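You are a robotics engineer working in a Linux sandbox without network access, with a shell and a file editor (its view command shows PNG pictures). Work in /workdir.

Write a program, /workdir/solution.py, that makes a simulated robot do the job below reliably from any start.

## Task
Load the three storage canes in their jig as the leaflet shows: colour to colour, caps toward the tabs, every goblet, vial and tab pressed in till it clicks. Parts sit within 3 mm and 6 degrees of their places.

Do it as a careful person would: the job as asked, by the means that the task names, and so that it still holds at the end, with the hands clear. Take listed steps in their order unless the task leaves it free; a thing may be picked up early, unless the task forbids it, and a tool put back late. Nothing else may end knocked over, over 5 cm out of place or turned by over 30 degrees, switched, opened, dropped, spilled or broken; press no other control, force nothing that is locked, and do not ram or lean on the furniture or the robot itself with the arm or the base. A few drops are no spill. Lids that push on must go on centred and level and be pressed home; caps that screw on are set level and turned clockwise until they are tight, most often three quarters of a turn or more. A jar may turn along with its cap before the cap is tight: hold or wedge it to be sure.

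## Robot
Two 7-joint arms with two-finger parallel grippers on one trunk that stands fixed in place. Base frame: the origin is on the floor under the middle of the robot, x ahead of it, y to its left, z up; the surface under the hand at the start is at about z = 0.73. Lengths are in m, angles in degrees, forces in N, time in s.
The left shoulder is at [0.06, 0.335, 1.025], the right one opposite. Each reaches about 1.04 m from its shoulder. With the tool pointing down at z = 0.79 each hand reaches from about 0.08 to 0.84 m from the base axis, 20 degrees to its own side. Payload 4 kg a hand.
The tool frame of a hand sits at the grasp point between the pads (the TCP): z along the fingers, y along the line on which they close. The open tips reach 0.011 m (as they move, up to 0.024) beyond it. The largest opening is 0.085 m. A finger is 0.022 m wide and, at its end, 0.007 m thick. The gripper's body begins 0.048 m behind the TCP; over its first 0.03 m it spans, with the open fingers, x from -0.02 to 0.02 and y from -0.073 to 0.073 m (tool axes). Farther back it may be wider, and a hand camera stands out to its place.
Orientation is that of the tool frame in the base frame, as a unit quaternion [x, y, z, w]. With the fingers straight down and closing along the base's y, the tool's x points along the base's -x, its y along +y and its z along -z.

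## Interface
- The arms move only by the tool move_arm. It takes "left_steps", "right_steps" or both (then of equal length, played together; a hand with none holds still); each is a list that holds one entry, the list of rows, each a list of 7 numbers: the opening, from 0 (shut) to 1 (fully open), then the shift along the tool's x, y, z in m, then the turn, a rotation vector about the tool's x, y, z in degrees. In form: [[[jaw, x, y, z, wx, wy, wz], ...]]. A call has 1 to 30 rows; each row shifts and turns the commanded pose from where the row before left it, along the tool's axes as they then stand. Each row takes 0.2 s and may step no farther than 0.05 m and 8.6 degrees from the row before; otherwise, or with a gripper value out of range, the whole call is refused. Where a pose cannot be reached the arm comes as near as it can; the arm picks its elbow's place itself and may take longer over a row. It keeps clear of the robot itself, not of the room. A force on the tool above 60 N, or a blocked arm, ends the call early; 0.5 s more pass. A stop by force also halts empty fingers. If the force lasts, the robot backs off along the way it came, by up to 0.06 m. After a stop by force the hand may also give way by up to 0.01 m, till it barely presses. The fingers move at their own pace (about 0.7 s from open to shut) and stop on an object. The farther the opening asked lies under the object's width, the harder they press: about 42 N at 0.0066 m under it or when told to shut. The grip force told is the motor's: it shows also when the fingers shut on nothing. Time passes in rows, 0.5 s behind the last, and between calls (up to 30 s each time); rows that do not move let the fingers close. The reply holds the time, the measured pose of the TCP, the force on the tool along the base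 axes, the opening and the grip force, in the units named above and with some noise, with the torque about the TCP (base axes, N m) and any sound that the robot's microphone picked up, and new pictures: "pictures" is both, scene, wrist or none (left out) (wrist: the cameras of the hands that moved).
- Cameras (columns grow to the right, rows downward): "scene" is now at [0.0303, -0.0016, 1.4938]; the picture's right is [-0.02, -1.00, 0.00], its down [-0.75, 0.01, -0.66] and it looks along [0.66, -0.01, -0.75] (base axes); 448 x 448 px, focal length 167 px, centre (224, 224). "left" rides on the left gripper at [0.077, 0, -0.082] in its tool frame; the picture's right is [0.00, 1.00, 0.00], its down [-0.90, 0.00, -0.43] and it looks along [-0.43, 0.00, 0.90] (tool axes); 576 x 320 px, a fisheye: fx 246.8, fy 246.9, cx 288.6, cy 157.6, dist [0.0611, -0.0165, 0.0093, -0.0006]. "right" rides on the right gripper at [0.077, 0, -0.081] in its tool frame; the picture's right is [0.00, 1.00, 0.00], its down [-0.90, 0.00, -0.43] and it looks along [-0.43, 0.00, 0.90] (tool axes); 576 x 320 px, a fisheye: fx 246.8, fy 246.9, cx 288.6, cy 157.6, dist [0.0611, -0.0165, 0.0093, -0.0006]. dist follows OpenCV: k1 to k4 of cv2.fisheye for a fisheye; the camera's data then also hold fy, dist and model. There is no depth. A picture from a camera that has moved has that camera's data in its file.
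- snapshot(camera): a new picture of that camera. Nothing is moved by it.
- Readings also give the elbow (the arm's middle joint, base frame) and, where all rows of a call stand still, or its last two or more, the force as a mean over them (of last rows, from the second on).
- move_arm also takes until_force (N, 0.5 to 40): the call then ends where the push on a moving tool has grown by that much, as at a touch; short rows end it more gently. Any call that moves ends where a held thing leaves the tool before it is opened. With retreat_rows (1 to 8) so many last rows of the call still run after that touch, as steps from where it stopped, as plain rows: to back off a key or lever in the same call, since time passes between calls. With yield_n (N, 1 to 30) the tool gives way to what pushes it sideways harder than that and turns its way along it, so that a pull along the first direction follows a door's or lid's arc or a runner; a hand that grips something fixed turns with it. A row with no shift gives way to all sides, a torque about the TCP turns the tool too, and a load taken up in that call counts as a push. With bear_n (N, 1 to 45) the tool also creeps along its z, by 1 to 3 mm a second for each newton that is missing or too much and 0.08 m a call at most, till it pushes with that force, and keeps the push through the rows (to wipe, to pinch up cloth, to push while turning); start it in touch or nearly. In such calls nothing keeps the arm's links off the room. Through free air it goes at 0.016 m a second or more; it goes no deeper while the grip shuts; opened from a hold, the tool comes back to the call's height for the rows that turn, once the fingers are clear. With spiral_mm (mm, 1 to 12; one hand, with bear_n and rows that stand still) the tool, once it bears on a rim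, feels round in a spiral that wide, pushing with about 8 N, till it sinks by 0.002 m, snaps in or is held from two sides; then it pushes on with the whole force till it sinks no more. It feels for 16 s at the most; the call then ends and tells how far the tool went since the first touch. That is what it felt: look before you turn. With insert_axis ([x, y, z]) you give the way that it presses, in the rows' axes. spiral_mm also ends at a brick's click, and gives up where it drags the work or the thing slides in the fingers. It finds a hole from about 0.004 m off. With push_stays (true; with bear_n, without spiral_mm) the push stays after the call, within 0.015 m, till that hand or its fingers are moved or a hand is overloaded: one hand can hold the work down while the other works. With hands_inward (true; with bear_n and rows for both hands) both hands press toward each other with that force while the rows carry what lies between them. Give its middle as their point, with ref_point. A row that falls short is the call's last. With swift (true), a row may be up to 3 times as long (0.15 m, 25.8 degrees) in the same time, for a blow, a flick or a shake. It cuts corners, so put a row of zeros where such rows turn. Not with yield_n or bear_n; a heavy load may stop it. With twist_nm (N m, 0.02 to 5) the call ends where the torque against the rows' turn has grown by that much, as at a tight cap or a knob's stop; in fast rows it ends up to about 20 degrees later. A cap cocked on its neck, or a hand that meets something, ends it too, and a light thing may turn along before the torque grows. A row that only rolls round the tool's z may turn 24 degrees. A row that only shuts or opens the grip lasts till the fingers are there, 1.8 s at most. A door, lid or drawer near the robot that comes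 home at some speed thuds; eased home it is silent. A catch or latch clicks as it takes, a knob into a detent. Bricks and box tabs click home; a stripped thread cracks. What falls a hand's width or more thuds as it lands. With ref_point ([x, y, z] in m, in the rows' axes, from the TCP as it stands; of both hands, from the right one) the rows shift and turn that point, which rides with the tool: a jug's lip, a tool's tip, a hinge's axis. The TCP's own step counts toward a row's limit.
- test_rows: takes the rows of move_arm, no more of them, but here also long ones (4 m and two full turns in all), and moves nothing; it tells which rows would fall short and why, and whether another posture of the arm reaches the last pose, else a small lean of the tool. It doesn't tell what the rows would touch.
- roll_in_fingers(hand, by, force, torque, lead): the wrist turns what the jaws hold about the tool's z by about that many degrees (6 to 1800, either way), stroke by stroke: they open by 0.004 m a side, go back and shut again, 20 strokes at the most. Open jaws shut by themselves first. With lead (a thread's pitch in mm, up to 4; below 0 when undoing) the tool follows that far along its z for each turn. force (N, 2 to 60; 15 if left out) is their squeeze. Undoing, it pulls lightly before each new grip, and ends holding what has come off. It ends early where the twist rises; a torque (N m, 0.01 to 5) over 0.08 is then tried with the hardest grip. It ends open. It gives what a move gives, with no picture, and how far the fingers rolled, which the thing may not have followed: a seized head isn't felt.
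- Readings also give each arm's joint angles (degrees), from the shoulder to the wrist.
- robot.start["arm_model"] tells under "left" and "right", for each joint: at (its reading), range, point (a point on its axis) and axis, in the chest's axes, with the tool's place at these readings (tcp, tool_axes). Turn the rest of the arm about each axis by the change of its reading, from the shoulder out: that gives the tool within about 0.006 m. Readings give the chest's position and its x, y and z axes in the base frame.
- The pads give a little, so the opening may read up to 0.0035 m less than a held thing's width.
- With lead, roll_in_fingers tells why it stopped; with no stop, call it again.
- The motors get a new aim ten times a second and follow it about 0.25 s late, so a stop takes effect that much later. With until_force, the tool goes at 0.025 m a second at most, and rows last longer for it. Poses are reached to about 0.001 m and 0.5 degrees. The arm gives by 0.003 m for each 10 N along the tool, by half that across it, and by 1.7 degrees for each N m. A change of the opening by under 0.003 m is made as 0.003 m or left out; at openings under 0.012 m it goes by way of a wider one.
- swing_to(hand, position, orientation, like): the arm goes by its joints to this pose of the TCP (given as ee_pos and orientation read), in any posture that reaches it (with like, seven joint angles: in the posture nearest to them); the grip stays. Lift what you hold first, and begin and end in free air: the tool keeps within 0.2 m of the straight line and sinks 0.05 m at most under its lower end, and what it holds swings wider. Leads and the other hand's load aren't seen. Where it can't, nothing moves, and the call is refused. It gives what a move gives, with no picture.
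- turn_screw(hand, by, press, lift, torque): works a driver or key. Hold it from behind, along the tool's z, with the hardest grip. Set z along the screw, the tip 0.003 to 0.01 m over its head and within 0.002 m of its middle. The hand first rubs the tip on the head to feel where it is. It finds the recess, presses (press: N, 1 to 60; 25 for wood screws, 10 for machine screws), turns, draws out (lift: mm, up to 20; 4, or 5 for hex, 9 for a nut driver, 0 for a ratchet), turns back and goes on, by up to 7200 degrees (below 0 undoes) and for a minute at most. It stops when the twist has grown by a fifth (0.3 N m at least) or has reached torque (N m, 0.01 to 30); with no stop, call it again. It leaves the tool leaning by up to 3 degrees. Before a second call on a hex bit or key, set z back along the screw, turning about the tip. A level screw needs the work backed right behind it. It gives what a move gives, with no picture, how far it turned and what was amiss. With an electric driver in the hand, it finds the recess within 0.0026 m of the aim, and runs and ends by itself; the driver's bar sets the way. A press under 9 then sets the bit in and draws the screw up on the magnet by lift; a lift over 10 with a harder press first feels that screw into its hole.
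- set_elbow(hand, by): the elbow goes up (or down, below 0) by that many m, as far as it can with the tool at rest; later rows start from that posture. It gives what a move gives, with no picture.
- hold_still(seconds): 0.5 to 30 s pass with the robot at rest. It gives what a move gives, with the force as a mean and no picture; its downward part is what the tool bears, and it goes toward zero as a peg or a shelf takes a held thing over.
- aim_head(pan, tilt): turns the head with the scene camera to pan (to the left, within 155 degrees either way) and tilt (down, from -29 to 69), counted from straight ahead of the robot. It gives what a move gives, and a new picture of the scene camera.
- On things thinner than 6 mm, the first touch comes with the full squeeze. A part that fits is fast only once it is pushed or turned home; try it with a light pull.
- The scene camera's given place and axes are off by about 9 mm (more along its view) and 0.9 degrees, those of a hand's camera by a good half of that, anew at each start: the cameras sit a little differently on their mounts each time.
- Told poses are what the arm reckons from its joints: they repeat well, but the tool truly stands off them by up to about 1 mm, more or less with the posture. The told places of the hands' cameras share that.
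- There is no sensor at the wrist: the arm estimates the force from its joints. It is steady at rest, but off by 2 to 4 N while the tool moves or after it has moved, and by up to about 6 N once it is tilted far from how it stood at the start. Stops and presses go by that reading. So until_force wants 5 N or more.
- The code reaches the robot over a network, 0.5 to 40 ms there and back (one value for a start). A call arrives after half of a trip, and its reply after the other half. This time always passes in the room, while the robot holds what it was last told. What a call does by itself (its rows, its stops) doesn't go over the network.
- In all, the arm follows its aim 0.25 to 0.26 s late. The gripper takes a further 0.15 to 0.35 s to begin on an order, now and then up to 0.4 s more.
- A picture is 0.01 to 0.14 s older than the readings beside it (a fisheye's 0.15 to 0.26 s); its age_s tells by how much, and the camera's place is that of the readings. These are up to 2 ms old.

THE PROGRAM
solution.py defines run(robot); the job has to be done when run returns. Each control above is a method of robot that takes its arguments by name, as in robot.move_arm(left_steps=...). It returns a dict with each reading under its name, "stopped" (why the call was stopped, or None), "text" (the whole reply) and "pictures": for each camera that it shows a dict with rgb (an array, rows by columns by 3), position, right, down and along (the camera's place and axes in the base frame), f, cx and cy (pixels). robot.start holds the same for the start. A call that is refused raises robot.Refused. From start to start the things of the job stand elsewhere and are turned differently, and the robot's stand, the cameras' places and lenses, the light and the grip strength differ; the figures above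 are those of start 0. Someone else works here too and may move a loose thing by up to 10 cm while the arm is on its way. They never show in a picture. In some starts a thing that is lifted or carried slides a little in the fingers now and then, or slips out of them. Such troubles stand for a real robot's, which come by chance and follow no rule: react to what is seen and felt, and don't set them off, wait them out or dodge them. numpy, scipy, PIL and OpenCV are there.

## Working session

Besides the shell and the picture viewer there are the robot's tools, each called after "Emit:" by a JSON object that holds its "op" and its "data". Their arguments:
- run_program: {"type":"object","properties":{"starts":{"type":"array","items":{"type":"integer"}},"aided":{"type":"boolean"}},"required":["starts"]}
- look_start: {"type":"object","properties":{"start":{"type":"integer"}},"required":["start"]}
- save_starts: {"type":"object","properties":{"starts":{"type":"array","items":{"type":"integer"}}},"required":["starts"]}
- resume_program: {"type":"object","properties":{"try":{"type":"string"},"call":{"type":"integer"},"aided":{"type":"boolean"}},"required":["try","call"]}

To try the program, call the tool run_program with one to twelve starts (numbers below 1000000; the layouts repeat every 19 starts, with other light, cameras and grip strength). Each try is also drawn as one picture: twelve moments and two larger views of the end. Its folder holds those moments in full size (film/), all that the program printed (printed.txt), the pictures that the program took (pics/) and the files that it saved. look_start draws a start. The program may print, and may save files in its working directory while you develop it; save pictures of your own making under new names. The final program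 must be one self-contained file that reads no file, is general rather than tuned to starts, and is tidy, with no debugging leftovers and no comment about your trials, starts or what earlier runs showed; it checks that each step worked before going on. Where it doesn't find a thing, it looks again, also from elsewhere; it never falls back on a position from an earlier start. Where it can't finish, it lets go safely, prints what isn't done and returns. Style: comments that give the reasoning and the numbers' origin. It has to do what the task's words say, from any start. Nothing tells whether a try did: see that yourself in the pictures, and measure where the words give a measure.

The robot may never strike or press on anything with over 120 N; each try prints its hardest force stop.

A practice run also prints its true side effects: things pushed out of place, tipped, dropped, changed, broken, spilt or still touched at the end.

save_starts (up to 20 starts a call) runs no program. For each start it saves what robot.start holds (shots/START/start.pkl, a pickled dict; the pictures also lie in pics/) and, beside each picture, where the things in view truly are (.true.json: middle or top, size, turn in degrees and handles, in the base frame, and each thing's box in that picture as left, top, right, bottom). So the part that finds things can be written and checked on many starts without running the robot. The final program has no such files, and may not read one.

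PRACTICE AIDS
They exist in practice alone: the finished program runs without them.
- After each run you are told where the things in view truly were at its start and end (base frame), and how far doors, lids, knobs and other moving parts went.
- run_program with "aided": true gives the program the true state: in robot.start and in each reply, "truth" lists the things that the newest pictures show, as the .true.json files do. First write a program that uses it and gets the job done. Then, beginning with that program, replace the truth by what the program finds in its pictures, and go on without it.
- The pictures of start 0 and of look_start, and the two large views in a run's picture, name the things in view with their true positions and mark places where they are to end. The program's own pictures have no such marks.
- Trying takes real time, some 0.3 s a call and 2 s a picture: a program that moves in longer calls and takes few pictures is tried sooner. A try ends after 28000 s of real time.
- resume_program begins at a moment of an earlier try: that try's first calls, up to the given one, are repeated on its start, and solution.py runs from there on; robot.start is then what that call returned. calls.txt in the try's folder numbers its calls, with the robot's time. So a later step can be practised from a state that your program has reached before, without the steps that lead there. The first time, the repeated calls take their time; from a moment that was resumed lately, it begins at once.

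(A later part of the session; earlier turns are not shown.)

```bash
cd /workdir && cat dev/src/d_vision.py dev/src/e_arm.py
```

```text
# ---------------------------------------------------------------- cameras

BENCH_GREY = np.array([131, 134, 133])     # the bench's median colour over many cameras


class Camera:
    """What has been learnt of one hand's camera: its true seat on the mount and its colour cast.

    The two arms reckon the same place up to 2 mm apart; base turns this arm's poses into common ones.
    """

    def __init__(self, picture, tool):
        self.mount = inverse(tool) @ told_place(picture)
        self.base, self.error = np.eye(4), np.eye(4)
        self.gain = np.ones(3, np.float32)


def told_place(picture):
    axes = np.column_stack([picture["right"], picture["down"], picture["along"]])
    return pose(picture["position"], Rotation.from_matrix(axes).as_matrix())


def likeness(rgb, colour):
    """How much pixels look like a colour, 0 to 1, whether in shade or in a highlight."""
    r, g, b = rgb[..., 0], rgb[..., 1], rgb[..., 2]
    total = r + g + b + 40
    if colour == RED:
        return ramp((r - np.maximum(g, b)) / total, 0.10, 0.20)
    if colour == GREEN:
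        return ramp(np.minimum((g - r) / total, 2.5 * (g - b) / total), 0.05, 0.14)
    if colour == BLUE:
        return ramp(np.minimum((b - r) / total, 2.5 * (b - g) / total), 0.08, 0.17)
    if colour == PINK:
        return (ramp((r - g) / total, 0.025, 0.07) * ramp((b - g) / total, -0.04, -0.015)
                * ramp((r - g) / total, 0.28, 0.18))
    if colour == PALE:      # the trays, half again as bright as the bench, on a row of pixels
        return ramp(total / total.max(-1, keepdims=True), 0.76, 0.92)
    return ramp(total, 420, 260)


class View:
    """One fisheye picture with the pose from which it was taken."""

    def __init__(self, picture, camera, opening):
        self.picture, self.camera, self.opening = picture, camera, opening
        self.told = told_place(picture)
        self.load = []      # what the fingers hold, once it has been measured
        self.focal = np.array([picture["f"], picture["fy"]])
        self.middle = np.array([picture["cx"], picture["cy"]])

    @property
    def tool(self):
        return self.camera.base @ self.told @ inverse(self.camera.mount)

    @property
    def place(self):
        return self.camera.base @ self.told @ self.camera.error

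    @property
    def eye(self):
        return self.place[:3, 3]

    @property
    def fingers(self):
        return gripper_shape(round(self.opening / MM)), self.tool

    def rgb(self):
        return self.picture["rgb"].astype(np.float32) * self.camera.gain

    def _stretch(self, angle):
        return 1 + np.polyval(np.append(self.picture["dist"][::-1], 0), angle * angle)

    def project(self, points):
        local = apply(inverse(self.place), points)
        radius = np.hypot(local[..., 0], local[..., 1]) + 1e-12
        angle = np.arctan2(radius, local[..., 2])
        scale = angle * self._stretch(np.minimum(angle, 1.5)) / radius
        return self.middle + self.focal * local[..., :2] * scale[..., None]

    def rays(self, pixels):
        flat = (pixels - self.middle) / self.focal
        radius = np.linalg.norm(flat, axis=-1) + 1e-12
        angle = radius
        for _ in range(6):
            angle = radius / self._stretch(np.minimum(angle, 1.5))
        local = np.concatenate([flat * (np.sin(angle) / radius)[..., None],
                                np.cos(angle)[..., None]], -1)
        return local @ self.place[:3, :3].T

    def on_level(self, pixels, height):
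        """Where the rays of pixels meet a level plane."""
        rays = self.rays(pixels)
        return self.eye + rays * ((height - self.eye[2]) / np.minimum(rays[..., 2:], -1e-3))

    def within(self, pixels, margin=3):
        """Pixels inside the frame and inside the lens's circle, some 275 px in radius."""
        rows, columns = self.picture["rgb"].shape[:2]
        return ((pixels.min(-1) >= margin) & (pixels[..., 0] < columns - margin)
                & (pixels[..., 1] < rows - margin)
                & (np.linalg.norm(pixels - self.middle, axis=-1) < 275 - margin))

    def sees(self, points, scene=()):
        """Which points lie in the picture, behind neither the fingers nor the given scene."""
        flat = points.reshape(-1, 3)
        free = cast([self.fingers, *scene], self.eye, unit(flat - self.eye))[1] < 0
        return (free & self.within(self.project(flat))).reshape(points.shape[:-1])

    def sample(self, pixels, image=None):
        """Interpolated values of the picture, or of a map of its size, at pixels."""
        image = self.rgb if image is None else image
        flat = pixels.reshape(-1, 2).astype(np.float32)
        padded = np.resize(flat, (len(flat) // 1024 + 1, 1024, 2))      # remap limits a row's length
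        values = cv2.remap(image, padded, None, cv2.INTER_LINEAR)
        return values.reshape(-1, *image.shape[2:])[:len(flat)].reshape(
            pixels.shape[:-1] + image.shape[2:])

    def colours_at(self, points):
        return self.sample(self.project(points))


# ---------------------------------------------------------------- fitting shapes to pictures

def outline(view, shape, frame, scene):
    """Where a shape should show colour edges: points, pixels, outward normals, inner colours."""
    points, tangents, first, second, rim = shape.edge_samples
    sight = apply(inverse(frame), view.eye) - points
    keep = rim | (((first * sight).sum(1) > 0) != ((second * sight).sum(1) > 0))
    points, tangents = apply(frame, points[keep]), tangents[keep] @ frame[:3, :3].T
    pixels = view.project(points)
    step = view.project(points + 1e-4 * tangents) - pixels
    normals = unit(step)[:, ::-1] * (1, -1)
    keep = view.within(pixels, 5)
    points, pixels, normals = points[keep], pixels[keep], normals[keep]

    # An edge counts where the model has one colour for 2 px on one side and another on the other.
    probes = pixels[:, None] + np.array([-2, -0.4, 0.4, 2])[:, None] * normals[:, None]
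    scene = [(shape, frame), view.fingers, *view.load, *scene]
    colour, owner = (a.reshape(-1, 4) for a in cast(scene, view.eye, view.rays(probes).reshape(-1, 3)))
    colour = np.minimum(colour, OTHER)
    rank = np.where(owner == 0, colour, NOTHING)
    flip = rank[:, 2] < rank[:, 1]
    inner = np.minimum(rank[:, 1], rank[:, 2])
    keep = ((colour[:, 0] == colour[:, 1]) & (colour[:, 2] == colour[:, 3])
            & (colour[:, 1] != colour[:, 2]) & (inner < OTHER) & (owner != 1).all(1))
    normals[flip] *= -1
    return points[keep], pixels[keep], normals[keep], inner[keep]


def find_edges(view, pixels, normals, colours, reach):
    """How far along its normal each expected edge truly lies (px), and whether it was found."""
    offsets = np.arange(-reach - 2, reach + 2.1, 0.5)
    line = pixels[:, None] + offsets[:, None] * normals[:, None]
    sideways = normals[:, None, ::-1] * (1, -1)
    profile = sum(view.sample(line + k * sideways) for k in (-0.8, 0, 0.8)) / 3
    like = np.zeros(profile.shape[:2])
    for colour in np.unique(colours):
        like[colours == colour] = likeness(profile[colours == colour], colour)

    # The colour tells which edge it is; the steepest change of the picture tells where it is.
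    slope = np.linalg.norm(profile[:, 2:] - profile[:, :-2], axis=2)
    before, here, after = slope[:, 2:-4], slope[:, 3:-3], slope[:, 4:-2]
    contrast = np.maximum(like[:, :-8], like[:, 1:-7]) - like[:, 8:]
    offsets = offsets[4:-4]
    merit = np.sqrt(here) * contrast * np.exp(-0.5 * (offsets / reach) ** 2)
    merit[(here < before) | (here < after) | (contrast < 0.3)] = 0
    best = merit.argmax(1)
    rows = np.arange(len(best))
    a, b, c = before[rows, best], here[rows, best], after[rows, best]
    peak = np.clip((c - a) / (2 * (2 * b - a - c) + 1e-6), -0.5, 0.5)
    return offsets[best] + 0.5 * peak, merit[rows, best] > 0


def edge_equations(view, shape, frame, scene, reach):
    """Found edge points, the pixel shift per metre of each, their misses, and the number sought."""
    points, pixels, normals, colours = outline(view, shape, frame, scene)
    if not len(points):
        return points, points, np.zeros(0), 0
    miss, found = find_edges(view, pixels, normals, colours, reach)
    gradient = np.stack([((view.project(points + 1e-5 * axis) - pixels) * normals).sum(1) / 1e-5
                         for axis in (X, Y, Z)], 1)
    return points[found], gradient[found], miss[found], len(points)


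def motion_jacobian(points, gradient, frame):
    """Pixel shifts for a small shift and turn (m, rad) of points about a frame, in its axes."""
    return np.hstack([gradient @ frame[:3, :3],
                      np.cross(points - frame[:3, 3], gradient) @ frame[:3, :3]])


def nudge(step):
    return pose(step[:3], Rotation.from_rotvec(step[3:6]).as_matrix())


def spread(mm, degrees):
    """Standard deviations of a pose along and about its own axes, in m and rad."""
    return np.concatenate([np.broadcast_to(mm, 3) * MM, np.radians(np.broadcast_to(degrees, 3))])


def robust_solve(jacobian, miss, sigma, moved, reach):
    """Least squares in which stray edges fade out; sigma ties the sum of steps to the start."""
    step = np.zeros(len(sigma))
    for scale in np.geomspace(max(reach / 2, 0.5), max(reach / 6, 0.35), 5):
        # Neighbouring samples share their errors, so each counts as if good to 1 px only.
        weight = 1 / (1 + ((miss - jacobian @ step) / scale) ** 2) ** 2
        step = np.linalg.solve(jacobian.T @ (jacobian * weight[:, None]) + np.diag(sigma ** -2.0),
                               jacobian.T @ (weight * miss) - moved / sigma ** 2)
    return step


def fit(shape, frame, views, sigma, scene=(), reaches=(8, 5, 3, 2), about=None):
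    """Moves a shape till its outline lies on the views' edges; also gives the share that do.

    sigma tells how far it may move along and about its own axes, or those of the given pose.
    """
    moved, quality = np.zeros(6), 0.0
    pivot = np.eye(4) if about is None else inverse(frame) @ about
    for reach in reaches:
        equations = [edge_equations(view, shape, frame, scene, reach) for view in views]
        if sum(len(e[2]) for e in equations) < 8:
            return frame, 0.0
        points, gradient, miss = (np.concatenate([e[k] for e in equations]) for k in range(3))
        jacobian = motion_jacobian(points, gradient, frame @ pivot)
        step = robust_solve(jacobian, miss, sigma, moved, reach)
        frame, moved = frame @ pivot @ nudge(step) @ inverse(pivot), moved + step
        quality = np.exp(-0.5 * ((miss - jacobian @ step) / 0.8) ** 2).sum() / sum(
            e[3] for e in equations)
    return frame, quality


def fit_jig_and_camera(camera, jig, views):
    """Fits the jig's place and the camera's seat together, from views turned different ways."""
    sigma = np.concatenate([spread((20, 20, 0.01), (0.01, 0.01, 5)), spread(8, 1)])
    moved, quality, camera.error = np.zeros(12), 0.0, np.eye(4)
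    for reach in (16, 14, 10, 7, 5, 3, 3):
        rows, misses, sought = [], [], 0
        for view in views:
            points, gradient, miss, count = edge_equations(view, JIG, jig, (), reach)
            rows.append(np.hstack([motion_jacobian(points, gradient, jig),
                                   -motion_jacobian(points, gradient, view.place)]))
            misses.append(miss)
            sought += count
        jacobian, miss = np.vstack(rows), np.concatenate(misses)
        step = robust_solve(jacobian, miss, sigma, moved, reach)
        jig, camera.error = jig @ nudge(step[:6]), camera.error @ nudge(step[6:])
        moved += step
        quality = (np.abs(miss - jacobian @ step) < 1.5).sum() / max(sought, 1)
    return quality, jig, camera.error


def calibrate(camera, jig, views):
    """The jig's pose once the camera is fitted to it; None if the two don't agree.

    Rails repeat every 46 mm and a rough pose may be 20 mm off, so the fit starts from several
    places. A true fit has over 0.65 of the edges in place, a false one under 0.5.
    """
    # The bench is some 3/4 of each picture: its grey sets the white balance and the brightness.
    pixels = np.vstack([view.picture["rgb"][20:200:4, 80:500:4].reshape(-1, 3) for view in views])
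    camera.gain = (BENCH_GREY / np.median(pixels, 0)).astype(np.float32)
    fits = []
    for x, y in itertools.product((0, 14 * MM, -14 * MM), repeat=2):
        fits.append(fit_jig_and_camera(camera, jig @ pose((x, y, 0)), views))
        if fits[-1][0] > 0.65:
            break
    quality, jig, camera.error = max(fits, key=lambda result: result[0])
    return jig if quality > 0.5 else None


# ---------------------------------------------------------------- the arms

# Shoulders from the task; link lengths from the joints' points in robot.start["arm_model"].
SHOULDER = {"left": np.array([0.06, 0.335, 1.025]), "right": np.array([0.06, -0.335, 1.025])}
UPPER_ARM, FOREARM, HAND = 0.4208, 0.3143, 0.3095
JOINT_SIGNS = {"left": np.array([-1, 1, 1, 1, 1, 1, 1]), "right": np.array([1, 1, -1, 1, -1, 1, -1])}
# Just inside the joints' ranges, and clear of a straight elbow or wrist.
JOINT_LOW = np.array([-172, -1, -172, 21, -172, 14, -172])
JOINT_HIGH = np.array([172, 124, 172, 144, 172, 116, 172])
FULL_OPENING = 0.085
NO_LOAD = np.zeros((0, 3))
DOWN = pose(axes=np.diag([-1.0, 1.0, -1.0]))    # fingers down, the camera on the robot's side
PARKED = {"left": laid((0.36, 0.55, 1.05), 180) @ DOWN, "right": laid((0.38, -0.37, 1.05), 180) @ DOWN}


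def other_side(side):
    return "left" if side == "right" else "right"


def about_z(angle):
    c, s = math.cos(angle), math.sin(angle)
    return np.array([[c, -s, 0], [s, c, 0], [0, 0, 1]])


def about_y(angle):
    c, s = math.cos(angle), math.sin(angle)
    return np.array([[c, 0, s], [0, 1, 0], [-s, 0, c]])


def joints_for(side, tool, swivel):
    """Joint angles for a tool pose, the elbow swung inward from upright; None out of reach."""
    wrist = tool[:3, 3] - HAND * tool[:3, 2] - SHOULDER[side]
    span = np.linalg.norm(wrist)
    if not 0.2 < span < UPPER_ARM + FOREARM:
        return None
    ahead = wrist / span
    up = unit(Z - ahead * ahead[2])
    inward = np.cross(up, ahead) * (1 if side == "right" else -1)
    cosine = (UPPER_ARM ** 2 + span ** 2 - FOREARM ** 2) / (2 * UPPER_ARM * span)
    swivel = math.radians(swivel)
    links = [cosine * ahead
             + math.sqrt(1 - cosine ** 2) * (math.cos(swivel) * up + math.sin(swivel) * inward)]
    links += [unit(wrist - UPPER_ARM * links[0]), tool[:3, 2]]

    # Each pair of joints, a roll and a bend, points the next link.
    axes, angles = np.eye(3), []
    for link in links:
        x, y, z = link @ axes
        angles += [math.atan2(y, x), math.acos(min(1.0, max(-1.0, z)))]
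        axes = axes @ about_z(angles[-2]) @ about_y(angles[-1])
    x, y, _ = -tool[:3, 0] @ axes
    return np.degrees([*angles, math.atan2(y, x)]) * JOINT_SIGNS[side]


def links_at(side, joints):
    """Elbow, wrist and tool pose at these joint angles."""
    angles = np.radians(joints * JOINT_SIGNS[side])
    axes, points = np.eye(3), [SHOULDER[side]]
    for k, length in enumerate((UPPER_ARM, FOREARM, HAND)):
        axes = axes @ about_z(angles[2 * k]) @ about_y(angles[2 * k + 1])
        points.append(points[-1] + length * axes[:, 2])
    return points[1], points[2], pose(points[3], axes @ about_z(angles[6] + math.pi))


def blend(start, end, share):
    """The pose a share of the way from one pose to another."""
    rotation = Rotation.from_matrix(start[:3, :3].T @ end[:3, :3]).as_rotvec()
    return pose(start[:3, 3] + share * (end[:3, 3] - start[:3, 3]),
                start[:3, :3] @ Rotation.from_rotvec(share * rotation).as_matrix())


@functools.lru_cache(maxsize=None)
def hand_points(opening_mm):
    return np.vstack([gripper_shape(opening_mm).skin, WRIST.skin])


def riding_points(opening, load=NO_LOAD):
    """Points of the hand and its load, in the tool's frame."""
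    return np.vstack([hand_points(round(opening / MM)), load])


class Room:
    """Keeps the arms off the furniture, which stands fixed round the jig."""

    def __init__(self, jig):
        self.origin = jig[:3, 3]

    def clear(self, side, joints, points, margin, travelling):
        """Whether the links, and points that ride with the tool, are free at these angles."""
        elbow, wrist, tool = links_at(side, joints)
        # The housings of elbow and wrist stand about 70 mm out from the links' lines.
        if FURNITURE.depth(np.array([elbow, wrist]) - self.origin).min() < 0.062 + 2 * margin:
            return False
        # The robot won't bring an arm nearer to its trunk or to the parked hand than about this.
        if (math.hypot(*elbow[:2]) < 0.1 or math.hypot(*wrist[:2]) < 0.22
                or math.dist(wrist[:2], PARKED[other_side(side)][:2, 3]) < 0.17):
            return False
        riding = apply(tool, points) - self.origin
        return (FURNITURE.depth(riding).min() > margin
                and not (travelling and CLUTTER.depth(riding).min() < 0))

    def posture(self, side, tool, points, travelling=False, margin=10 * MM, spare=4):
        """Joint angles that reach a pose freely, the elbow a little inward if it can; or None.

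        Plans keep a margin and some spare degrees, so that a corrected pose can still be reached.
        """
        for swivel in (15, 30, 0, 45):
            joints = joints_for(side, tool, swivel)
            if (joints is not None and np.minimum(joints - JOINT_LOW, JOINT_HIGH - joints).min() > spare
                    and self.clear(side, joints, points, margin, travelling)):
                return joints
        return None

    def hover_over(self, tool, opening, load=NO_LOAD):
        """The pose above another from which to travel. A load stays low, in case it slips out."""
        riding, rise = apply(tool, riding_points(opening, load)) - self.origin, 0.02
        for _ in range(3):
            rise += max(0, (0.01 if len(load) else 0.028) - CLUTTER.depth(riding + rise * Z).min())
        return shifted(tool, rise * Z)

    def route(self, side, start, end, points):
        """Postures to pass between two others, drawn up toward a high one as little as will do."""
        def free(a, b):
            count = int(np.abs(b - a).max() / 4) + 4
            return all(self.clear(side, a + (b - a) * k / count, points, 5 * MM, True)
                       for k in range(1, count))

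        routes = [[]]
        for share, y in itertools.product((0.1, 0.2, 0.4, 0.7, 1), SHOULDER[side][1] * np.array([0.3, 1])):
            high = joints_for(side, laid((0.42, y, 1.02), 180) @ DOWN, 15)
            first, middle, last = (joints + share * (high - joints) * (np.arange(7) < 6)
                                   for joints in (start, (start + end) / 2, end))
            routes += [[middle], [first, last]]
        for vias in routes:
            if all(map(free, [start, *vias], [*vias, end])):
                return [*vias, end]
        return None


class Arm:
    """One arm with its gripper and camera. Rows are relative, so it keeps the commanded pose."""

    def __init__(self, robot, side):
        self.robot, self.side, self.reading = robot, side, robot.start
        self.camera = Camera(robot.start["pictures"][side], self.told)
        self.aim, self.jaw, self.sounds = self.told, FULL_OPENING, ""

    def read(self, name):
        return np.array(self.reading[f"{self.side}_{name}"], float)

    def note(self, reading):
        self.reading = reading
        self.sounds += reading["text"].partition("heard:")[2].partition("\n")[0]

    @property
    def told(self):
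        return pose(self.read("ee_pos"), Rotation.from_quat(self.read("orientation")).as_matrix())

    @property
    def tool(self):
        return self.camera.base @ self.told

    @property
    def joints(self):
        return self.read("joint angles")

    @property
    def width(self):
        return float(self.read("width"))

    @property
    def force(self):
        mean = self.reading.get(f"{self.side}_mean force")
        return self.read("force") if mean is None else np.array(mean)

    @property
    def clicked(self):
        """Whether a part has snapped in, and not popped out again, since sounds were last cleared."""
        return self.sounds.rfind("snap") > self.sounds.rfind("pop")

    def move(self, target, step=0.03, rest=0, **options):
        """Goes straight to a pose and waits for rest rows. Tells whether nothing stopped it."""
        start = self.aim
        count = math.ceil(max(np.linalg.norm(target[:3, 3] - start[:3, 3]) / step,
                              turn_between(start, target) / 8) - 1e-6)
        poses = [blend(start, target, min(1, k / max(count, 1))) for k in range(count + rest + 1)]
        rows = []
        for before, after in zip(poses, poses[1:]):
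            change = inverse(before) @ after
            rotation = Rotation.from_matrix(change[:3, :3]).as_rotvec(degrees=True)
            rows.append([self.jaw / FULL_OPENING, *change[:3, 3].round(7).tolist(),
                         *rotation.round(5).tolist()])
        for first in range(0, len(rows), 30):
            self.note(self.robot.move_arm(**{f"{self.side}_steps": [rows[first:first + 30]]}, **options))
            if self.reading["stopped"]:
                self.aim = self.tool
                return False
        self.aim = poses[-1]
        return True

    def move_by(self, offset, **options):
        return self.move(shifted(self.aim, offset), **options)

    def set_jaw(self, opening):
        if 0 < abs(opening - self.jaw) < 4 * MM:    # the jaws don't make changes under 3 mm
            self.set_jaw(opening + 10 * MM)
        self.jaw = min(float(opening), FULL_OPENING)
        self.move(self.aim, rest=1)

    def swing(self, joints, splits=2):
        """Goes by the joints to a posture; a swing that is refused as too wide is halved."""
        target = links_at(self.side, joints)[2]
        try:
            self.note(self.robot.swing_to(
                hand=self.side, position=target[:3, 3].tolist(), like=joints.tolist(),
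                orientation=Rotation.from_matrix(target[:3, :3]).as_quat().tolist()))
        except self.robot.Refused:
            return (splits > 0 and self.swing((self.joints + joints) / 2, splits - 1)
                    and self.swing(joints, splits - 1))
        self.aim = self.tool if self.reading["stopped"] else self.camera.base @ target
        return not self.reading["stopped"]

    def travel(self, room, target, load=NO_LOAD):
        """Goes high over the bench to a pose, with a load given by points in the tool's frame."""
        points = riding_points(self.width, load)
        end = room.posture(self.side, target, points)
        if end is None:
            end = room.posture(self.side, target, points, margin=4 * MM, spare=0)
        route = None if end is None else room.route(self.side, self.joints, end, points)
        return route is not None and all(map(self.swing, route))

    def look(self):
        """A picture, after a rest: pictures lag by up to 0.26 s and the arm by as much."""
        self.move(self.aim, rest=1)
        picture = self.robot.snapshot(camera=self.side)["pictures"][self.side]
        return View(picture, self.camera, self.width)
```

```bash
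cd /workdir && cat dev/src/f_finding.py
```

```text
# ---------------------------------------------------------------- finding things

PITCH = 2 * MM      # of the maps of the bench: a sixth of a part's width
TRUE_FIT = 0.4      # true fits have 0.55 to 0.9 of their edges in place, chance ones under 0.4
TRAY_SPREAD = spread((5, 5, 0.01), (0.01, 0.01, 3))
KINDS = ("cane", "goblet", "vial", "tab")


def level_grid(low, high, pitch, height):
    """Points of a level plane, indexed by x and then y."""
    x, y = np.meshgrid(np.arange(low[0], high[0], pitch), np.arange(low[1], high[1], pitch),
                       indexing="ij")
    return np.stack([x, y, np.full_like(x, height)], -1)


def find_jig(views):
    """The jig's rough pose from its six coloured blocks and three dark rails; None if unseen."""
    pitch = 4 * MM
    grid = level_grid((0.2, -0.7), (1.0, 0.7), pitch, BENCH_Z + 22 * MM)
    best, best_score = None, 0.6
    for view in views:
        rgb, seen = view.colours_at(grid), view.sees(grid)
        maps = {colour: cv2.blur(likeness(rgb, colour) * seen, (3, 3)) for colour in (*COLOURS, DARK)}
        for yaw in np.arange(-120, -59, 1.5):
            def shown(colour, x, y):
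                dx, dy, _ = apply(turn(Z, yaw), np.array([x, y, 0]) * MM) / pitch
                return cv2.warpAffine(maps[colour], np.array([[1, 0, -dy], [0, 1, -dx]]),
                                      grid.shape[1::-1])
            blocks = sum(shown(colour, x, y) for colour, y in RAIL_Y.items() for x in (-150, 150))
            rails = sum(shown(DARK, x, y) - shown(DARK, x, y - 23)
                        for y in RAIL_Y.values() for x in (-100, 0, 100))
            score = blocks / 6 + rails / 27
            at = np.unravel_index(score.argmax(), score.shape)
            if score[at] > best_score:
                best, best_score = laid((*grid[at][:2], BENCH_Z), yaw), score[at]
    return best


def best_matches(terms, yaws, count):
    """The best places of a pattern on maps, as (score, cell, yaw), 12 mm apart at least.

    Each term is a map, points of the pattern (x, y in mm) and the weight of the map's mean there.
    """
    best = np.full(terms[0][0].shape, -np.inf, np.float32)
    best_yaw = np.zeros(best.shape)
    for yaw in yaws:
        score = 0
        for values, points, weight in terms:
            cells = np.array(points) @ turn(Z, yaw)[:2, :2].T * MM / PITCH
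            half = int(np.abs(cells).max()) + 1
            kernel = np.zeros((2 * half + 1,) * 2, np.float32)
            np.add.at(kernel, tuple(np.round(cells + half).astype(int).T), weight / len(cells))
            score = score + cv2.filter2D(values, -1, kernel, borderType=cv2.BORDER_CONSTANT)
        best_yaw[score > best] = yaw
        best = np.maximum(best, score)
    matches = []
    for _ in range(count):
        cell = np.unravel_index(best.argmax(), best.shape)
        matches.append((best[cell], cell, best_yaw[cell]))
        cv2.circle(best, (int(cell[1]), int(cell[0])), round(12 * MM / PITCH), -1e9, -1)
    return matches


def row(first, last, y=(0,)):
    return [(x, side) for x in np.arange(first, last + 0.1, 2) for side in y]


def colour_maps(view, scene):
    """Per pixel: its likeness to red, blue, green and pink, and whether that tells of loose parts.

    It doesn't on the fingers and the leaflet, nor where a known thing has that colour.
    """
    rows, columns = view.rgb.shape[:2]
    pixels = np.stack(np.meshgrid(np.arange(0.5, columns, 2), np.arange(0.5, rows, 2)), -1)
    colour, owner = cast([view.fingers, *scene], view.eye, view.rays(pixels).reshape(-1, 3))
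    blind = (owner == 0) | (colour == PRINTED) | ~view.within(pixels).ravel()
    usable = np.stack([~blind & (colour != c) & (colour > GREEN if c == PINK else True)
                       for c in range(4)], -1)
    usable = cv2.erode(usable.reshape(*pixels.shape[:2], 4).astype(np.float32), np.ones((3, 3)))
    usable = cv2.resize(usable, (columns, rows), interpolation=cv2.INTER_NEAREST)
    shown = np.stack([likeness(view.rgb, c) for c in range(4)], -1).astype(np.float32)
    shown[..., PINK] *= 1 - cv2.dilate(shown[..., RED].copy(), np.ones((3, 3)))     # blurred red looks pink
    return shown, usable


class ColourHull:
    """Where the views agree on a colour. A point inside a coloured part has it in all of them."""

    HEIGHTS = np.arange(4, 29, 4) * MM      # from a tube on the bench to one on the rails

    def __init__(self, views, low, high, scene):
        self.floor = level_grid(low, high, PITCH, BENCH_Z)
        self.points = self.floor[:, :, None] + self.HEIGHTS[:, None] * Z
        votes = np.zeros((*self.points.shape[:-1], 4), np.float32)
        voters = np.full_like(votes, 0.1)
        for view in views:
            shown, usable = colour_maps(view, scene)
            distance = np.linalg.norm(self.floor - view.eye, axis=-1)
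            near = (distance < 0.48) & view.within(view.project(self.floor), -20)
            pixels = view.project(self.points[near])
            weight = (0.25 / distance[near, None, None]) ** 2
            votes[near] += weight * view.sample(pixels, shown * usable)
            voters[near] += weight * view.sample(pixels, usable)
        self.share = votes / voters

    def plan(self, colour):
        return self.share[..., colour].max(2)

    def height(self, place, colour):
        """The height at which a colour is best agreed on near a place."""
        near = np.linalg.norm(self.floor[..., :2] - place[:2], axis=-1) < 7 * MM
        weight = (self.share[near][..., colour] ** 4).sum(0) + 1e-9
        return BENCH_Z + weight @ self.HEIGHTS / weight.sum()

    def axis(self, cell, yaw, ends, colours):
        """The pose of a long part at a cell, sloped by the heights at two places along it (mm)."""
        level = laid(self.floor[cell], yaw)
        a, b = (apply(level, x * MM * X) for x in ends)
        a[2], b[2] = self.height(a, colours[0]), self.height(b, colours[1])
        return along(a - ends[0] * MM * unit(b - a), b - a)

    def erase(self, part):
        near = np.linalg.norm(self.floor - part.frame[:3, 3], axis=-1) < 0.17
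        local = apply(inverse(part.frame), self.points[near].reshape(-1, 3))
        inside = (part.shape.depth(local) < 2.5 * MM).reshape(near.sum(), -1).any(1)
        for colour in {part.colour, PINK}:
            self.share[..., colour][tuple(np.argwhere(near)[inside].T)] = 0


class Part:
    def __init__(self, kind, colour, frame=None):
        self.kind, self.colour, self.frame, self.quality = kind, colour, frame, 0.0
        self.shape, self.failures = SHAPES[kind, colour], []

    def __str__(self):
        return f"{COLOUR_NAME[self.colour]} {self.kind}"

    @property
    def item(self):
        return self.shape, self.frame


def nearest_views(views, frame, count):
    """The views that show a place best: near and with no finger in the way."""
    place = frame[:3, 3]
    showing = [view for view in views if view.sees(place[None])[0]]
    return sorted(showing, key=lambda view: np.linalg.norm(view.eye - place))[:count]


def cap_cue(frame, views):
    """How much a goblet's cap end shows a white cylinder: a bright crest between darker flanks."""
    contrasts = []
    for view in views:
        crest = apply(frame, np.outer((39, 41, 43), MM * X))
        across = unit(np.cross(frame[:3, 0], crest - view.eye))
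        points = crest[:, None] + np.arange(-9, 10)[:, None] * MM * across[:, None]
        if view.sees(points).all():
            white = view.colours_at(points).min(-1).mean(0)
            contrasts.append(1 - max(white[:6].min(), white[13:].min()) / (white[6:13].max() + 1))
    return 2 * np.mean(contrasts) if contrasts else 0.0


def tab_surface():
    """Points that tile a tab, their normals, and their areas in mm2; the label's count as negative."""
    rows = []
    for normal in (X, -X, Y, -Y, Z, -Z):
        size, weight = (np.array([10, 13, 17]), -0.5) if normal is Z else (TAB_SIZE, 1)
        counts = np.where(normal, 1, size // 2)
        cells = np.array(list(itertools.product(*((np.arange(n) + 0.5) / n - 0.5 for n in counts))))
        area = weight * np.prod(np.where(normal, 1, size / counts))
        rows += [((cell + normal / 2) * size * MM, normal, area) for cell in cells]
    return tuple(np.array(column) for column in zip(*rows))


TAB_SURFACE = tab_surface()
# Three lines on a tab's underside: in its slot, which is 3 mm by 8.5 mm, and either side of it.
SLOT_LINES = np.array([(x, y, -8.5) for x in (0, 3.8, -3.8) for y in (-2.5, 0, 2.5)]) * MM


def colour_evidence(view, colour, place, scene):
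    """A map of the pixels round a place: 1 for a colour that nothing known explains, -1 for none."""
    pixels = np.mgrid[-45:46, -45:46].reshape(2, -1).T + view.project(place).astype(int)
    pixels = pixels[view.within(pixels)]
    known, owner = cast([view.fingers, *scene], view.eye, view.rays(pixels))
    evidence, (u, v) = np.zeros(view.rgb.shape[:2], np.float32), pixels.T
    evidence[v, u] = np.minimum(2 * likeness(view.rgb[v, u], colour) - 1, known != colour) * (owner != 0)
    return evidence


def tab_scores(colour, frames, views, scene):
    """How much colour a tab explains in each of some poses, in mm2 a view; a dark slot adds to it.

    A tab is nearly a cube, so its outline hardly tells which face is up; its label and slot do.
    """
    points, normals, areas = TAB_SURFACE
    axes, middles = np.array(frames)[:, :3, :3], np.array(frames)[:, :3, 3]
    surface, slot = (middles[:, None] + local @ axes.transpose(0, 2, 1) for local in (points, SLOT_LINES))
    total = 0
    for view in views:
        evidence = colour_evidence(view, colour, middles.mean(0), scene)
        sight = np.einsum("hi,hij->hj", unit(view.eye - middles), axes)
        shown = np.maximum(sight @ normals.T, 0) * areas
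        total += (shown * view.sample(view.project(surface), evidence)).sum(1)
        inside, *beside = view.colours_at(slot).max(-1).reshape(-1, 3, 3).mean(2).T
        darkness = ramp(inside / (np.minimum(*beside) + 1), 0.9, 0.5)
        total += np.maximum(-sight[:, 2], 0) * (120 * darkness - 30)
    return total / len(views)


def tab_poses(colour, place, views, scene):
    """The likeliest poses of a tab that rests on a face within 8 mm of a place, each another way."""
    shifts = [(x, y, 0) for x, y in itertools.product(np.linspace(-8 * MM, 8 * MM, 9), repeat=2)]
    ways = []
    for face, quarters in ((np.eye(4), 2), (turn(X, 180), 2), (turn(X, 90), 4), (turn(Y, 90), 4)):
        height = max(place[2], BENCH_Z + np.abs(face[2, :3]) @ TAB_SIZE * MM / 2)
        ways += [[shifted(laid((*place[:2], height), 90 * quarter + yaw) @ face, shift)
                  for yaw in range(0, 90, 18) for shift in shifts] for quarter in range(quarters)]
    scores = tab_scores(colour, sum(ways, []), views, scene).reshape(len(ways), -1)
    return [ways[k][scores[k].argmax()] for k in np.argsort(-scores.max(1))[:4]]


END_FOR_END = pose(-6.25 * MM * X) @ turn(Z, 180) @ pose(6.25 * MM * X)     # about a goblet's colour
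# How far a rough pose may be off, in mm and degrees; a tube's roll means nothing.
ROUGH = {"cane": spread(5, (20, 2, 2)), "goblet": spread(5, (0.01, 5, 5)),
         "vial": spread(4, (0.01, 8, 10)), "tab": spread(2, 6)}


def best_fit(part, rough, views, scene):
    """Fits a part in all the ways in which it might fill a rough pose: the best, and its quality."""
    def fits(frames, views, *reaches):
        return [fit(part.shape, frame, views, ROUGH[part.kind], scene, *reaches) for frame in frames]

    def above_ground(result):
        """Clips that are sunk into the bench or the plate can't be missed, so they would fit well."""
        corners = apply(result[0], part.shape.corners)
        height = min(shape.depth(apply(inverse(frame), corners)).min()
                     for shape, frame in scene if shape in (BENCH, JIG))
        return result[1] * ramp(height, -12 * MM, -3 * MM)

    if part.kind == "cane":
        ways = [rough @ turn(Z, end) @ pose(5 * MM * Z) @ turn(X, roll) @ pose(-5 * MM * Z)
                for end in (0, 180) for roll in (0, 45, -45, 90, -90, 180)]
        likely = sorted(fits(ways, views[:4], (6, 3)), key=above_ground)[-4:]
        return max(fits([frame for frame, _ in likely], views), key=above_ground)
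    if part.kind == "goblet":
        return max(fits([rough, rough @ END_FOR_END], views),
                   key=lambda result: result[1] + cap_cue(result[0], views))
    if part.kind == "tab":
        frames, qualities = zip(*(
            fit(part.shape, way, views, spread(2, (0.01, 0.01, 6)), scene, (4, 3, 2), pose(way[:3, 3]))
            for way in [rough, *tab_poses(part.colour, rough[:3, 3], views, scene)]))
        scores = tab_scores(part.colour, frames, views, scene)
        best = np.argmax(scores + 60 * np.array(qualities))
        frame, quality = fits([frames[best]], views, (4, 3, 2, 2))[0]
        return frame, quality * ramp(scores[best], 20, 50)
    return fits([rough], views)[0]


def candidates(hull, kind, colour, count):
    """Rough poses of parts of one kind and colour."""
    plan = hull.plan(colour)
    if kind == "cane":
        terms = [(plan, row(-144, 144, (-2, 2)), 1), (plan, row(-144, 144, (-18, 18)), -0.5)]
        yaws = np.arange(0, 180, 1.5)
    elif kind == "goblet":
        terms = [(plan, row(-38, 38, (-2, 2)), 1), (plan, row(-38, 38, (-14, 14)), -0.5)]
        yaws = np.arange(0, 180, 4)
    elif kind == "vial":
        terms = [(plan, row(14, 20, (-2, 0, 2)), 0.6), (plan, row(-6, 4), -0.4),
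                 (hull.plan(PINK), row(-17, -15, (-2, 0, 2)), 0.5)]
        yaws = np.arange(0, 360, 6)
    else:       # with its label up, a tab shows colour on half of its area only
        terms, yaws = [(plan, row(-6, 6, (-6, -3, 0, 3, 6)), 2)], np.arange(0, 90, 15)
    for score, cell, yaw in best_matches(terms, yaws, count):
        if score < 0.4:
            break
        if kind == "cane":
            yield hull.axis(cell, yaw, (-100, 100), (colour, colour)) @ pose(-3 * MM * Z)
        elif kind == "goblet":
            yield hull.axis(cell, yaw, (-28, 28), (colour, colour)) @ pose(6.25 * MM * X)
        elif kind == "vial":
            yield hull.axis(cell, yaw, (-16.6, 16.7), (PINK, colour))
        else:
            yield pose((*hull.floor[cell][:2], hull.height(hull.floor[cell], colour)))


def overlap(part, other):
    """Whether two parts would run through each other."""
    local = apply(inverse(other.frame) @ part.frame, part.shape.skin)
    return (other.shape.depth(local) < 0).mean() > 0.08


def find_parts(views, low, high, scene, wanted):
    """Loose parts in an area, the large kinds first; wanted tells how many of each to look for."""
    hull, found = ColourHull(views, low, high, scene), []
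    for kind, colour in itertools.product(KINDS, COLOURS):
        count, fitted = wanted.get((kind, colour), 0), []
        for rough in candidates(hull, kind, colour, count if kind == "cane" else count and count + 4):
            part, chosen = Part(kind, colour), nearest_views(views, rough, 5)
            if chosen:
                others = scene + [other.item for other in found]
                part.frame, part.quality = best_fit(part, rough, chosen, others)
                fitted.append(part)
        for part in sorted(fitted, key=lambda part: -part.quality):
            if count and part.quality > TRUE_FIT and not any(overlap(part, other) for other in found):
                found.append(part)
                hull.erase(part)
                count -= 1
    return found


def find_trays(views, low, high, scene):
    """The trays that stand in an area, as (shape, pose): pale tops with darker rims round them."""
    trays = []
    for shape, height in zip(TRAYS, (4, 4, 12)):
        grid = level_grid(low, high, PITCH, BENCH_Z + height * MM)
        total, weight = np.zeros(grid.shape[:2]), np.full(grid.shape[:2], 1e-3)
        for view in views:
            pixels = view.project(grid)
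            bright = np.log(view.rgb.sum(-1) + 40)
            relief = np.clip(bright - cv2.GaussianBlur(bright, (0, 0), 6), -0.12, 0.12)
            near = view.within(pixels, 12) * (0.25 / np.linalg.norm(grid - view.eye, axis=-1)) ** 4
            total, weight = total + near * view.sample(pixels, relief), weight + near
        relief = (total / weight).astype(np.float32)
        for other, frame in scene + trays:
            if other is not BENCH:
                relief[other.depth(apply(inverse(frame), grid - (height - 1) * MM * Z)) < 4 * MM] = 0
        inside, outside = [], []
        for top in shape.solids:
            if top.colour == PALE and abs(top.centre[2] / MM - height) < 1:
                points, _, first, second, _ = Shape([top], 4 * MM).edge_samples
                upper = (first + second)[:, 2] > 0.5
                outward = (first + second)[upper, :2]
                inside += list(points[upper, :2] / MM - 3 * outward)
                outside += list(points[upper, :2] / MM + 3 * outward)
        fits = [fit(shape, laid((*grid[cell][:2], BENCH_Z), yaw),
                    nearest_views(views, pose(grid[cell]), 6), TRAY_SPREAD, scene + trays)
                for _, cell, yaw in best_matches([(relief, inside, 1), (relief, outside, -1)],
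                                                 np.arange(-44, 45, 2), 2)]
        frame, quality = max(fits, key=lambda result: result[1])
        if quality > 0.3:
            trays.append((shape, frame))
    return trays
```

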